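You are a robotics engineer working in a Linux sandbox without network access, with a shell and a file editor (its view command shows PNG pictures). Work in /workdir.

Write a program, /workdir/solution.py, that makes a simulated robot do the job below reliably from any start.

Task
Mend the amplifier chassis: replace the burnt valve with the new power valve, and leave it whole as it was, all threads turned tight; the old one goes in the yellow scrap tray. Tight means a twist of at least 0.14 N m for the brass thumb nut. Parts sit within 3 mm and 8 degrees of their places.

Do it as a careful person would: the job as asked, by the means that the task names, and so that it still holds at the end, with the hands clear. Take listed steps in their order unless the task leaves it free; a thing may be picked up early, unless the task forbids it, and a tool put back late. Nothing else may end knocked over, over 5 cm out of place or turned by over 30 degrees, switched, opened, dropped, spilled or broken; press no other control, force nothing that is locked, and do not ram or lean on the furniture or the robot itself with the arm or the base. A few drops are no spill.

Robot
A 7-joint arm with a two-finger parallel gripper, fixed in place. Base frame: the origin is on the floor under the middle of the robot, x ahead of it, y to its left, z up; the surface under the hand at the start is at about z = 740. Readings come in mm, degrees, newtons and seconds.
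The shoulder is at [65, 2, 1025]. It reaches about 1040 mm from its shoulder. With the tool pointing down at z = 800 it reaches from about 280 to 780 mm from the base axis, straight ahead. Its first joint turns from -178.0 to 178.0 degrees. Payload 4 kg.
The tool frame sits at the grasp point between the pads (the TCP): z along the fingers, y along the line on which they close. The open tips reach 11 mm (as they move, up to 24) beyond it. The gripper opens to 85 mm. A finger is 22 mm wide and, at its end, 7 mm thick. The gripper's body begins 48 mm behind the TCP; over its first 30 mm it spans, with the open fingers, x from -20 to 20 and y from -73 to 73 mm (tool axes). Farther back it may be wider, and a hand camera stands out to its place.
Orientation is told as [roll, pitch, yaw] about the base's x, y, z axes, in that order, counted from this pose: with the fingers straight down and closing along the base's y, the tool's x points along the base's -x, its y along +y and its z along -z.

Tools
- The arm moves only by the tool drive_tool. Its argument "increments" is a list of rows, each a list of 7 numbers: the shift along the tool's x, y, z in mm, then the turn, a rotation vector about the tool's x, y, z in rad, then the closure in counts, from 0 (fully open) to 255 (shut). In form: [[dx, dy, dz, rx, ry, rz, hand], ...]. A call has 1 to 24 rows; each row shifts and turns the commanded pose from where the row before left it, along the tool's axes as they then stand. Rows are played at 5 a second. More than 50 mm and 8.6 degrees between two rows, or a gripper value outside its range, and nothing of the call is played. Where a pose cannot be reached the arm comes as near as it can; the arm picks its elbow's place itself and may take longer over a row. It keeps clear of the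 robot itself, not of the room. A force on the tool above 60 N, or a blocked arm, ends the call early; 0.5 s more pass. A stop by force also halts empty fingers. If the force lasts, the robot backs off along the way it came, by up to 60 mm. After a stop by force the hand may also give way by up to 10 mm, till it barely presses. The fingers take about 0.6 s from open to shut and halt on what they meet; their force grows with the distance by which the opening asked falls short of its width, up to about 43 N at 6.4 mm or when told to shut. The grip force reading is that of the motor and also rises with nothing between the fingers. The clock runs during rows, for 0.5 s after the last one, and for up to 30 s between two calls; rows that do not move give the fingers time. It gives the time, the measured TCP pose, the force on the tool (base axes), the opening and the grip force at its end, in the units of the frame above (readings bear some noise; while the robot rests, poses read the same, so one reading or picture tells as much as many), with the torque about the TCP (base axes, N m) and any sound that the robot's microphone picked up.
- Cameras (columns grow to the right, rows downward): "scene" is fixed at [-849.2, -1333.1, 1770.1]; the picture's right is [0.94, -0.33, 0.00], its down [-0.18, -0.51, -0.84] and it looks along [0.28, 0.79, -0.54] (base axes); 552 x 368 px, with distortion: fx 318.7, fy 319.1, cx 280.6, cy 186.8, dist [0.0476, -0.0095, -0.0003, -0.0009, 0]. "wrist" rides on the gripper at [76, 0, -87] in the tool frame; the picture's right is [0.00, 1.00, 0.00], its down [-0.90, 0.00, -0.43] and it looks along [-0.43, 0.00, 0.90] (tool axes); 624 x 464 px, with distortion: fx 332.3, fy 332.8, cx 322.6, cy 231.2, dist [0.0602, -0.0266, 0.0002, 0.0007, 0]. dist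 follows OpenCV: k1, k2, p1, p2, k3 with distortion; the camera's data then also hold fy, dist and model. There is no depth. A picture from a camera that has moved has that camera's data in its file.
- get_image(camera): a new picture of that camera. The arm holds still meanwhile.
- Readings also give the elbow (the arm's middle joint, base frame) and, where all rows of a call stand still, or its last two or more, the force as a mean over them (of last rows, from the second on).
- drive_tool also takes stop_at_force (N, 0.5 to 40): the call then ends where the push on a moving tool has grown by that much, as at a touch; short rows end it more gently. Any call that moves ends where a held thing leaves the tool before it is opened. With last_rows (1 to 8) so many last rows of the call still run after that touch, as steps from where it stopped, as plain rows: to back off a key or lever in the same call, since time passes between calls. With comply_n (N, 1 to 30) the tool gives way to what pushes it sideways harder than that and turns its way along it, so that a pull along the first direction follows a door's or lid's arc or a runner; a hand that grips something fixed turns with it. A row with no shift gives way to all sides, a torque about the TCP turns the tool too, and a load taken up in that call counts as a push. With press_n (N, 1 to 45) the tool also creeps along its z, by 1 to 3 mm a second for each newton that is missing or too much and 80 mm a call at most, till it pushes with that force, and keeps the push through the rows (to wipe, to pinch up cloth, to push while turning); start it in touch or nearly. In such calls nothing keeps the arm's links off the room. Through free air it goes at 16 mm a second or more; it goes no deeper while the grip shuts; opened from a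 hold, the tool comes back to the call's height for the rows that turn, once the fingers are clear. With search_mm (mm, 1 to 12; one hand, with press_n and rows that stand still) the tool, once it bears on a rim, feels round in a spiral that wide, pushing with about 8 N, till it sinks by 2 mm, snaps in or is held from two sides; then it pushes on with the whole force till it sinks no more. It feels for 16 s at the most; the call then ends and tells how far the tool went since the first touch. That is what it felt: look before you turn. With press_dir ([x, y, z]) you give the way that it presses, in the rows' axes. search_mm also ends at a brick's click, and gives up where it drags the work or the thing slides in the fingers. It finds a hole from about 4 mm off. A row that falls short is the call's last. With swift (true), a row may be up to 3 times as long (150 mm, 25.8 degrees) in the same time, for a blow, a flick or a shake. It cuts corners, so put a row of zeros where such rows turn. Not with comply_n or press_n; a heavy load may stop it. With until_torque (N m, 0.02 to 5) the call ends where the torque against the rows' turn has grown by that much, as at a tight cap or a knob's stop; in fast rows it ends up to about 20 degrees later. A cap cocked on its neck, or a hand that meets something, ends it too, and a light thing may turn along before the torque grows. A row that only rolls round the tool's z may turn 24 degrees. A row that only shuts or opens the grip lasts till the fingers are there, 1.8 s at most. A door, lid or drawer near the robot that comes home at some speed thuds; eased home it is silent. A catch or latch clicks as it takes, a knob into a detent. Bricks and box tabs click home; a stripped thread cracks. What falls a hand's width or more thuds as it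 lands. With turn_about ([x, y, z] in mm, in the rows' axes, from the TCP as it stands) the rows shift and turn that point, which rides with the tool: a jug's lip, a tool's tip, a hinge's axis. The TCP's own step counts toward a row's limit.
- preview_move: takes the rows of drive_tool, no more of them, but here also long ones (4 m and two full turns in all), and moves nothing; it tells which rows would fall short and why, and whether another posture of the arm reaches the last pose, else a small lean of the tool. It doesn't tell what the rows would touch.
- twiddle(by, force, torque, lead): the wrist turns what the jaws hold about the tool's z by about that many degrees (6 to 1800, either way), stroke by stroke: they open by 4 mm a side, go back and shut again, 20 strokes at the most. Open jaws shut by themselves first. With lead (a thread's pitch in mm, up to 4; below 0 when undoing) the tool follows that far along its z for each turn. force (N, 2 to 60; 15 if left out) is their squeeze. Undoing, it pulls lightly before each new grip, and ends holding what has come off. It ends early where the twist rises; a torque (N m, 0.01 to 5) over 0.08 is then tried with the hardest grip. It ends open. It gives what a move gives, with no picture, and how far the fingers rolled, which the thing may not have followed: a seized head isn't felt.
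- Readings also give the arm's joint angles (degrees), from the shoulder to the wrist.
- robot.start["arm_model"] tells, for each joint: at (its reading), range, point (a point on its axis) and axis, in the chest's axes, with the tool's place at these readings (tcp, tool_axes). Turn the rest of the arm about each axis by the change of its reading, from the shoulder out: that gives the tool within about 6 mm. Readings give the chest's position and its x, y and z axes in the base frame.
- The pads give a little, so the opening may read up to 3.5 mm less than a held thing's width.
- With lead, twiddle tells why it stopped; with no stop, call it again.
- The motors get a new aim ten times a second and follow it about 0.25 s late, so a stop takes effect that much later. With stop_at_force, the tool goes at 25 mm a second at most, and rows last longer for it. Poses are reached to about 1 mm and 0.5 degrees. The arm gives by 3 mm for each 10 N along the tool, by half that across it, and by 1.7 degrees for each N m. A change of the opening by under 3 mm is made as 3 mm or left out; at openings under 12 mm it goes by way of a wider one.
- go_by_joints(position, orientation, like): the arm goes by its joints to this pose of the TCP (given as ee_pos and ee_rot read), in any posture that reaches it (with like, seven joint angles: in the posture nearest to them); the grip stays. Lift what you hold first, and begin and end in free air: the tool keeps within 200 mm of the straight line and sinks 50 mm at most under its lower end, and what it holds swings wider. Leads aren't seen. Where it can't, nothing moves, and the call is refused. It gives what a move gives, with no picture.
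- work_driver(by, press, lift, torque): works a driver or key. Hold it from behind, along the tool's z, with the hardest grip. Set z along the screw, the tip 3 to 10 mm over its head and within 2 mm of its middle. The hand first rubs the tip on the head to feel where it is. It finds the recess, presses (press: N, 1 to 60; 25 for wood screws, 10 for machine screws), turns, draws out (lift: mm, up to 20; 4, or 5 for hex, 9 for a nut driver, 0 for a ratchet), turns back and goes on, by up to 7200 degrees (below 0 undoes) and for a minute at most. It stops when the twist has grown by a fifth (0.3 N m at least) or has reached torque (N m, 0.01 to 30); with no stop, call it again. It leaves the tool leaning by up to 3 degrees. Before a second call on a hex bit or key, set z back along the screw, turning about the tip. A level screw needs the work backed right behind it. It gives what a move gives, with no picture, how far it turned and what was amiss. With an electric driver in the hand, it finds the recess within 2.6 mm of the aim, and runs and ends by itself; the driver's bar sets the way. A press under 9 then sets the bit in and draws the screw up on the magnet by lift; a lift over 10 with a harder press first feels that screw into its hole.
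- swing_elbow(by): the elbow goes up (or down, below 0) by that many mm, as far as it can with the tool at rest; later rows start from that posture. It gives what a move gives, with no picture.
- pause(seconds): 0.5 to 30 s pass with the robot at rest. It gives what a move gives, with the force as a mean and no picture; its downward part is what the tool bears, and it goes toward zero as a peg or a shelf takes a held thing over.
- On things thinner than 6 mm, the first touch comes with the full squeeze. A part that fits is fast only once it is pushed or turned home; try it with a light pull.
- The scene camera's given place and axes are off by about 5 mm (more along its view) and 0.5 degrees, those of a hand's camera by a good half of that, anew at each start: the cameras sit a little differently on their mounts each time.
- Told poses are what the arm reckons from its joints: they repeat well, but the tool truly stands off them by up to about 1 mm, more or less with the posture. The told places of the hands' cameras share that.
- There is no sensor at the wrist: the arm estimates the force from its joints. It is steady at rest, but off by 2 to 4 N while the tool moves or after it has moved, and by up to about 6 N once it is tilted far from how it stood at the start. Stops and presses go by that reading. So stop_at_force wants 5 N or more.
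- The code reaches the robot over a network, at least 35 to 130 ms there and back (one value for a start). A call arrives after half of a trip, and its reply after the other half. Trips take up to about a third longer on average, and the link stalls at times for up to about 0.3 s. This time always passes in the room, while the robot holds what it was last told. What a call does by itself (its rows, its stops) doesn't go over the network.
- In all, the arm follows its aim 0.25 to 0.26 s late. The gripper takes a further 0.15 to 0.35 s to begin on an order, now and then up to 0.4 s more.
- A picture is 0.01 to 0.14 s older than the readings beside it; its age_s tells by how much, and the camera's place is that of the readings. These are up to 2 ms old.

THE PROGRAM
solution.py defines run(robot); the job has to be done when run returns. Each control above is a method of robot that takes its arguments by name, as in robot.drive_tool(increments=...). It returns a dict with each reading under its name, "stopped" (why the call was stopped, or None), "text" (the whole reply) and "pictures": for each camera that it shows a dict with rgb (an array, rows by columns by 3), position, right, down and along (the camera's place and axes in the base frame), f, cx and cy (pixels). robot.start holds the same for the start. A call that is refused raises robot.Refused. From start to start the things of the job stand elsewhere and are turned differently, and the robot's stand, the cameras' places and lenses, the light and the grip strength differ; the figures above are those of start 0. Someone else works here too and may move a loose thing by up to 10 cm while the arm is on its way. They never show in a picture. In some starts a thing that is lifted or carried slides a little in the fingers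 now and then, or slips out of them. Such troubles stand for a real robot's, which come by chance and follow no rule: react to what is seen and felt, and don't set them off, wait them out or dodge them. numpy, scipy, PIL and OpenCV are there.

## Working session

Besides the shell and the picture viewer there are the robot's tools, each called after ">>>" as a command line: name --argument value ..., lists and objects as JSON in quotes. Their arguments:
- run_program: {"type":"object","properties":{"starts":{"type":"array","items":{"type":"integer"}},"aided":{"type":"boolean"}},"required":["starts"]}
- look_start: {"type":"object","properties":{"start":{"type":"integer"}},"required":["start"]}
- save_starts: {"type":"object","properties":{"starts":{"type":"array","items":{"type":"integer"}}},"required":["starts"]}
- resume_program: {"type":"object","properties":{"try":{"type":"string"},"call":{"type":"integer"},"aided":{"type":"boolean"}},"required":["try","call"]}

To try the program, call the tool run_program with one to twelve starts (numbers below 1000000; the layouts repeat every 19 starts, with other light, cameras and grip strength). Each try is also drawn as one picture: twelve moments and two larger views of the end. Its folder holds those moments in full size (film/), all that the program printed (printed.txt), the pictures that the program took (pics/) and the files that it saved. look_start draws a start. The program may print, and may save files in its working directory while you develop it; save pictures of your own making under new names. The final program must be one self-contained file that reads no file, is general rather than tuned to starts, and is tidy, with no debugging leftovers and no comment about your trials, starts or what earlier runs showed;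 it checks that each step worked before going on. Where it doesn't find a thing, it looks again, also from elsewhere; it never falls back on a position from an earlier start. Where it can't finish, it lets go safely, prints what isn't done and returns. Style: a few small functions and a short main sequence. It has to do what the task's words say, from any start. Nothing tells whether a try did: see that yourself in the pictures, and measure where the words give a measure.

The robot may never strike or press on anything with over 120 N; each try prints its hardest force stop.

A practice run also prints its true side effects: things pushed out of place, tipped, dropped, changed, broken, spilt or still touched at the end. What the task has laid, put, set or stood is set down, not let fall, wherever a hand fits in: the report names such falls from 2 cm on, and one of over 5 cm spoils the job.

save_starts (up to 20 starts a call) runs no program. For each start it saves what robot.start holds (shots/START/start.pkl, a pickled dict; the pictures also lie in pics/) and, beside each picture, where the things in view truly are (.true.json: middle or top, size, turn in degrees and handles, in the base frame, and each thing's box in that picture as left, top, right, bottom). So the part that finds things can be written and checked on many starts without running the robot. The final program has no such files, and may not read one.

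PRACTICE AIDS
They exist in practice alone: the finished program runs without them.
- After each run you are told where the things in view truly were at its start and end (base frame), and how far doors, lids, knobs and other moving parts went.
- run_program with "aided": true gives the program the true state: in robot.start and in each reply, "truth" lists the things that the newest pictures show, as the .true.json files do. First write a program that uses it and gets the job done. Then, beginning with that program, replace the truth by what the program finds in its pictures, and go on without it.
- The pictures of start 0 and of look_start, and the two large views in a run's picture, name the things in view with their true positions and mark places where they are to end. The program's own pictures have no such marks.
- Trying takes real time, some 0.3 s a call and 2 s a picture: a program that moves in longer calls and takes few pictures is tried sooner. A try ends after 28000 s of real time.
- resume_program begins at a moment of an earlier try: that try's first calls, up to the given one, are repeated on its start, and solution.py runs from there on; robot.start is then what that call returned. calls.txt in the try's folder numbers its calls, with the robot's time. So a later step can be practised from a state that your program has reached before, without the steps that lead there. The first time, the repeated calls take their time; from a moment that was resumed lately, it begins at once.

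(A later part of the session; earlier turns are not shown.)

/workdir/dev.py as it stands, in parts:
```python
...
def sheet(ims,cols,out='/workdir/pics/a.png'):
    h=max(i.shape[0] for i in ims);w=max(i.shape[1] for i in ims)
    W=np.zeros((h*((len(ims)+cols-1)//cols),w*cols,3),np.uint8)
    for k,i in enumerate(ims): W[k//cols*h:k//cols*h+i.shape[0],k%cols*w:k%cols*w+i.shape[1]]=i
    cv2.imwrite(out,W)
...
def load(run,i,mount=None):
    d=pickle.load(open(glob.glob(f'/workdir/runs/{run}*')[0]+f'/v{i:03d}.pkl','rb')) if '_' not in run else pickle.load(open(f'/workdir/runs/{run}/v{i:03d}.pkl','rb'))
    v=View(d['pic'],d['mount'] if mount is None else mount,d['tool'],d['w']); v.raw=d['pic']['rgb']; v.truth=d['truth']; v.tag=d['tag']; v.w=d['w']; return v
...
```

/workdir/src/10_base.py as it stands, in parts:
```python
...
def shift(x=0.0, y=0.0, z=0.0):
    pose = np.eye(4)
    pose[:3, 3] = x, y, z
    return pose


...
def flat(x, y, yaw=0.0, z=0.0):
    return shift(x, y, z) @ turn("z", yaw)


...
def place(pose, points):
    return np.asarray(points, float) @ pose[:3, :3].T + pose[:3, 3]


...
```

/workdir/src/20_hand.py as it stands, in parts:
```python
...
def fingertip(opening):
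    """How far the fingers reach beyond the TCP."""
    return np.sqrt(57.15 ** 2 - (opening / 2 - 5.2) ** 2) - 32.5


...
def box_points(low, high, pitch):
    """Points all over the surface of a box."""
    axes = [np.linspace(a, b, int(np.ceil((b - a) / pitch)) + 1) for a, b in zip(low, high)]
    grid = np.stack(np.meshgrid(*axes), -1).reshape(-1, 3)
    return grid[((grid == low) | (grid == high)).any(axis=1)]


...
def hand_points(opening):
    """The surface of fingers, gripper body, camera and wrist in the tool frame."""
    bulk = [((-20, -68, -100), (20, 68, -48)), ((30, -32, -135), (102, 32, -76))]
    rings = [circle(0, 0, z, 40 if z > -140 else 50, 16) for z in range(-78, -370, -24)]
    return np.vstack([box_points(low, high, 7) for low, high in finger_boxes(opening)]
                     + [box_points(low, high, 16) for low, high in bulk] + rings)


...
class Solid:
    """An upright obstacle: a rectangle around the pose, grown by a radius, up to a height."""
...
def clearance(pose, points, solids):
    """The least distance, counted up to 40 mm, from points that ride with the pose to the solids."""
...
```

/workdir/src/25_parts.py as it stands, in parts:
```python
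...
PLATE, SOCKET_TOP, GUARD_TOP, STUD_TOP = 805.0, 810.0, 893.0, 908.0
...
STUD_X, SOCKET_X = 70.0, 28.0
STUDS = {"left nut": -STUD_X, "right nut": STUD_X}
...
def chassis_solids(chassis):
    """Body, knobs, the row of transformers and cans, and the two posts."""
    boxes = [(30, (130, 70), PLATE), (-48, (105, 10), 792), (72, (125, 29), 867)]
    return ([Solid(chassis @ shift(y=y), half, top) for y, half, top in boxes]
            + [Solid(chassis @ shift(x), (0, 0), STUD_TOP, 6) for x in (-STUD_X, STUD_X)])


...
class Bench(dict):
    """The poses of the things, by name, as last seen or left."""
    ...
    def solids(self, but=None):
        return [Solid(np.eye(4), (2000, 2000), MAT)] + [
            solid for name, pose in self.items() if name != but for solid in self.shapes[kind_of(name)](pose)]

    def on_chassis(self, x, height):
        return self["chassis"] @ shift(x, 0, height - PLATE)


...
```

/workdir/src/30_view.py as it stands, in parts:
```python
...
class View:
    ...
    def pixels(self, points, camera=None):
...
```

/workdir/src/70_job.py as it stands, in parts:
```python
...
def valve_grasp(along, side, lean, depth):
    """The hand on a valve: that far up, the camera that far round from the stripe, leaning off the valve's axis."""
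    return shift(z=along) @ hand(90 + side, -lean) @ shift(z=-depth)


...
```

```bash
cd /workdir && sed -i "s|^W={}|exec(compile(''.join(open(f).read() for f in sorted(glob.glob('/workdir/src/[0-9]*.py'))),'solution.py','exec'))\nW={}|" mock.py && timeout 550 python3 mock.py 0 1
```

```text
Trying again: no place for the new valve is in reach.
Trying again: no place for the new valve is in reach.
Trying again: no place for the new valve is in reach.
0 sim 273 calls 95 cpu 8 put left(80,-130)t0 | put right(120,-110)t0 | put guard(80,10)t0 | take burnt lean45 tilt45 | put burnt(245,-95)t35 | take new lean15 tilt15 | FAILED no place for the new valve is in reach
Trying again: no place for the new valve is in reach.
Trying again: no place for the new valve is in reach.
Trying again: no place for the new valve is in reach.
1 sim 338 calls 124 cpu 10 take new lean55 tilt36 | put new(205,60)t55 | put left(-120,-130)t0 | put right(-180,-130)t0 | put guard(-220,-50)t0 | take burnt lean45 tilt45 | put burnt(207,-49)t35 | take new lean25 tilt25 | FAILED no place for the new valve is in reach
```

```bash
cd /workdir && cat > t16.py <<'EOF'
from dev import *
b=Bench(); b['chassis']=flat(0,0,0,PLATE); b['good valve']=b.on_chassis(-28,810)
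s=b.on_chassis(28,810); S=b.solids()
for along,depth in ((50,10),(56,12),(58,15)):
  print('along',along,'depth',depth,' side',list(range(-90,91,15)))
  for lean in (0,15,25,35,45):
    print(lean,[round(min(clearance(s@valve_grasp(along,side,lean,depth)@shift(z=-k),hand_points(37),S) for k in (0,20,40))) for side in range(-90,91,15)])
EOF
python3 t16.py
```

```text
along 50 depth 10  side [-90, -75, -60, -45, -30, -15, 0, 15, 30, 45, 60, 75, 90]
0 [10, 9, 10, 4, -4, -3, -6, -3, -4, 4, 10, 9, 10]
15 [10, 9, 5, 1, -5, -5, -5, -4, -5, -4, -2, 3, 6]
25 [-1, 4, 1, -5, -7, -4, -5, -4, -4, -5, -5, -2, 2]
35 [-5, 0, -5, -11, -9, -4, -4, -4, -4, -5, -5, -2, 2]
45 [-2, -5, -9, -13, -11, -4, 0, -4, -5, -5, -5, -1, 0]
along 56 depth 12  side [-90, -75, -60, -45, -30, -15, 0, 15, 30, 45, 60, 75, 90]
0 [11, 9, 10, 4, -4, -3, -6, -3, -4, 4, 10, 9, 11]
15 [10, 10, 10, 4, 0, -3, -5, -4, -5, -4, -1, 8, 10]
25 [7, 8, 3, 1, -3, -1, -5, -4, -4, -5, -5, 4, 4]
35 [-4, 2, -3, -3, -8, -3, -3, -4, -5, -5, -5, 2, 4]
45 [-2, -3, -6, -9, -9, -2, 2, -4, -4, -5, -5, 1, 3]
along 58 depth 15  side [-90, -75, -60, -45, -30, -15, 0, 15, 30, 45, 60, 75, 90]
0 [13, 12, 10, 4, -2, -2, -6, -2, -2, 4, 10, 12, 13]
15 [11, 13, 13, 6, 5, -1, -5, -3, -5, -4, 0, 8, 11]
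25 [11, 10, 8, 1, 1, 1, -5, -4, -4, -5, -5, 5, 9]
35 [1, 3, 2, -3, -3, 1, -1, -4, -5, -5, -5, 2, 7]
45 [-4, -1, -5, -5, -8, 0, 4, -4, -4, -5, -5, 2, 4]
```

```bash
cd /workdir && cat > t17.py <<'EOF'
from dev import *
def boxes(opening):
    y, z = opening / 2, fingertip(opening)
    right = [((-11, y, z - 38), (11, y + 7.5, z)),
             ((-9, y + 6, z - 38), (9, y + 14, z - 14)),
             ((-14, y + 3, z - 52), (14, y + 24, z - 36)),
             ((-14, y + 3, z - 66), (14, y + 33, z - 45)),
             ((-20, y - 4, z - 66), (20, y + 14, z - 42))]
    return right
ims=[]
for run,i in (('015_start0',1),('015_start0',0),('013_start0',1),('013_start0',3)):
    v=load(run,i); im=cv2.resize(np.uint8(np.clip((v.raw/255.)**.55*255,0,255))[200:,:,::-1],None,fx=1.5,fy=1.5)
    for k,(lo,hi) in enumerate(boxes(v.w)):
        c=v.pixels(place(v.tool,list(product(*zip(lo,hi))))); c=(c-(0,200))*1.5
        cv2.polylines(im,[cv2.convexHull(np.int32(c))],True,[(0,255,0),(255,0,0),(0,0,255),(0,255,255),(255,0,255)][k])
    ims.append(im)
sheet(ims,2)
EOF
python3 t17.py
```

```text
(no output)
```

View /workdir/pics/a.png

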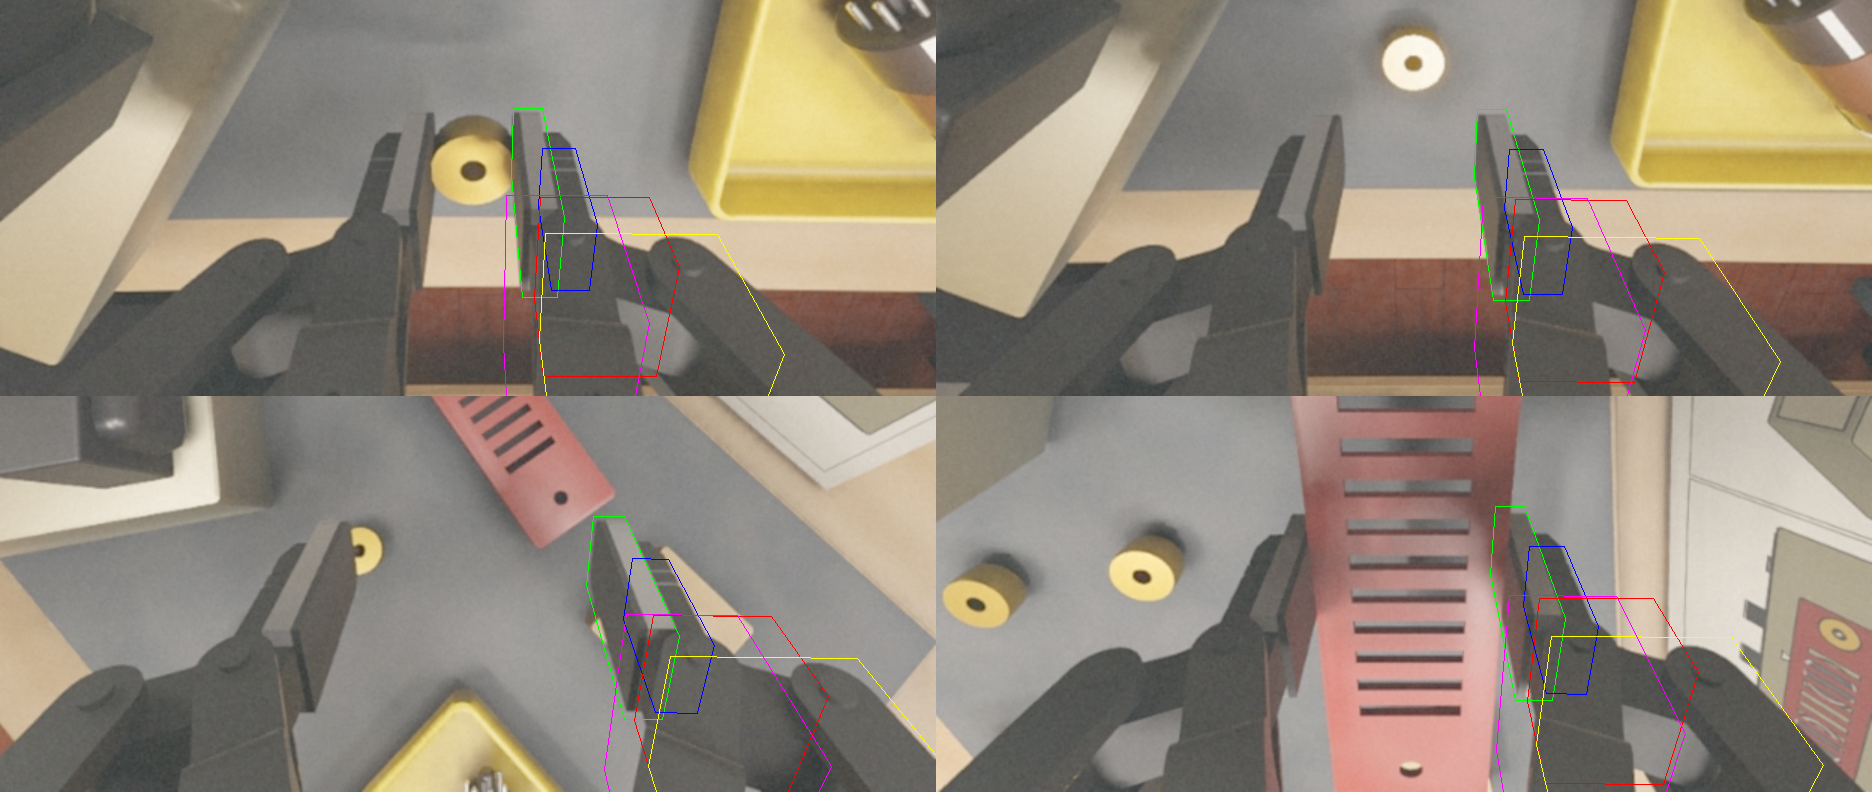

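```bash
cd /workdir && python3 - <<'EOF'
p='/workdir/src/10_base.py'; s=open(p).read()
p='/workdir/src/20_hand.py'; s=open(p).read()
s=s.replace('''             ((-14, y + 3, z - 52), (14, y + 24, z - 36)),
             ((-20, y + 3, z - 66), (20, y + 36, z - 46))]''','''             ((-14, y + 3, z - 52), (14, y + 16, z - 37)),
             ((-14, y + 3, z - 72), (14, y + 33, z - 44)),
             ((-20, y + 1, z - 72), (20, y + 14, z - 45))]''')
s=s.replace("box_points(low, high, 7) for low","box_points(low, high, 6) for low")
open(p,'w').write(s)
p='/workdir/src/25_parts.py'; s=open(p).read()
s=s.replace('''            + [Solid(chassis @ shift(x), (0, 0), STUD_TOP, 6) for x in (-STUD_X, STUD_X)])''','''            + [Solid(chassis @ shift(x), (0, 0), top, radius)
               for x in STUDS.values() for top, radius in ((GUARD_TOP, 5.5), (STUD_TOP, 3.5))])''')
open(p,'w').write(s)
EOF
sed -i 's/((50,10),(56,12),(58,15))/((50,10),(54,14),(58,15),(58,17))/; s/range(-90,91,15)/range(-90,91,10)/g; s/(0,15,25,35,45)/(0,10,15,20,25,35,45)/' t16.py; python3 t16.py
```

```text
along 50 depth 10  side [-90, -80, -70, -60, -50, -40, -30, -20, -10, 0, 10, 20, 30, 40, 50, 60, 70, 80, 90]
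0 [10, 9, 9, 10, 7, 2, -1, -3, -2, -2, -2, -3, -1, 2, 7, 10, 9, 9, 10]
10 [10, 9, 9, 8, 3, 2, 1, 0, -2, -2, -3, -4, -3, -4, 0, 4, 8, 9, 10]
15 [10, 10, 9, 5, 0, 0, 0, 0, -1, -1, -2, -4, -4, -5, -2, 0, 4, 5, 8]
20 [8, 8, 6, 3, -2, -3, -2, -2, -1, -1, -3, -4, -4, -3, -4, -2, 2, 0, 5]
25 [1, 3, 3, -1, -4, -4, -4, -4, -2, -1, -2, -4, -3, -5, -4, -3, 1, -2, 4]
35 [-3, -2, -2, -5, -7, -8, -9, -5, -2, 1, -1, -4, -4, -5, -5, -5, 0, -1, 5]
45 [-1, -3, -7, -10, -11, -11, -11, -7, -2, 2, 0, -4, -3, -4, -5, -5, -1, 1, 4]
along 54 depth 14  side [-90, -80, -70, -60, -50, -40, -30, -20, -10, 0, 10, 20, 30, 40, 50, 60, 70, 80, 90]
0 [11, 10, 10, 11, 9, 4, 1, -3, -1, 0, -1, -3, 1, 4, 9, 11, 10, 10, 11]
10 [11, 10, 10, 11, 9, 5, 3, 2, -2, 0, -1, -3, -2, -3, 1, 5, 9, 10, 11]
15 [10, 11, 11, 9, 7, 2, 1, 3, 0, -1, -1, -1, -4, -2, -2, 1, 5, 11, 10]
20 [10, 11, 8, 5, 5, 0, -1, 3, 3, -1, -1, -3, -3, -3, -2, -2, 2, 7, 9]
25 [7, 8, 4, 2, 2, -1, -1, 3, 3, 0, -2, -1, -3, -3, -4, -2, 1, 4, 6]
35 [-2, 0, 0, -4, -4, -4, -1, -1, 3, 4, -1, -2, -4, -4, -5, -4, 0, 3, 5]
45 [-1, -3, -6, -7, -11, -7, -7, -3, 2, 4, 2, -3, -4, -5, -4, -5, -1, 4, 6]
along 58 depth 15  side [-90, -80, -70, -60, -50, -40, -30, -20, -10, 0, 10, 20, 30, 40, 50, 60, 70, 80, 90]
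0 [13, 12, 12, 12, 9, 4, 1, -3, -1, 0, -1, -3, 1, 4, 9, 12, 12, 12, 13]
10 [12, 13, 13, 14, 12, 9, 5, 3, -2, 0, -1, -3, -2, -3, 2, 6, 10, 13, 12]
15 [11, 13, 13, 13, 9, 7, 6, 5, 0, -1, -2, -1, -2, -2, -1, 2, 6, 12, 11]
20 [11, 13, 11, 10, 6, 4, 4, 5, 3, -1, 0, -3, -3, -3, -2, -2, 3, 10, 11]
25 [11, 11, 8, 7, 3, 2, 2, 4, 4, 0, -2, -2, -2, -3, -3, -2, 2, 9, 10]
35 [1, 1, 1, 1, -1, -2, -2, 3, 4, 4, -1, -3, -3, -4, -4, -4, 0, 7, 9]
45 [-1, -2, -3, -6, -6, -5, -3, 1, 5, 4, 3, -2, -3, -5, -5, -4, -1, 4, 7]
along 58 depth 17  side [-90, -80, -70, -60, -50, -40, -30, -20, -10, 0, 10, 20, 30, 40, 50, 60, 70, 80, 90]
0 [14, 13, 13, 13, 9, 4, 1, -2, -1, 0, -1, -2, 1, 4, 9, 13, 13, 13, 14]
10 [13, 14, 14, 15, 13, 10, 6, 4, 0, 0, -1, -3, -2, -3, 1, 6, 10, 14, 13]
15 [12, 14, 14, 14, 10, 8, 6, 5, 1, 0, -2, -2, -2, -1, -2, 2, 6, 12, 12]
20 [12, 14, 13, 11, 7, 6, 5, 5, 3, 0, -1, -2, -1, -3, -2, -1, 3, 10, 12]
25 [11, 11, 9, 8, 4, 4, 3, 5, 4, 1, -1, -3, -2, -3, -2, -2, 2, 9, 11]
35 [2, 3, 2, 2, -1, -1, -1, 4, 4, 4, 0, -3, -2, -4, -4, -3, 0, 7, 10]
45 [-3, -2, -5, -5, -5, -6, -2, 2, 6, 4, 3, -1, -2, -5, -4, -5, -1, 6, 8]
```

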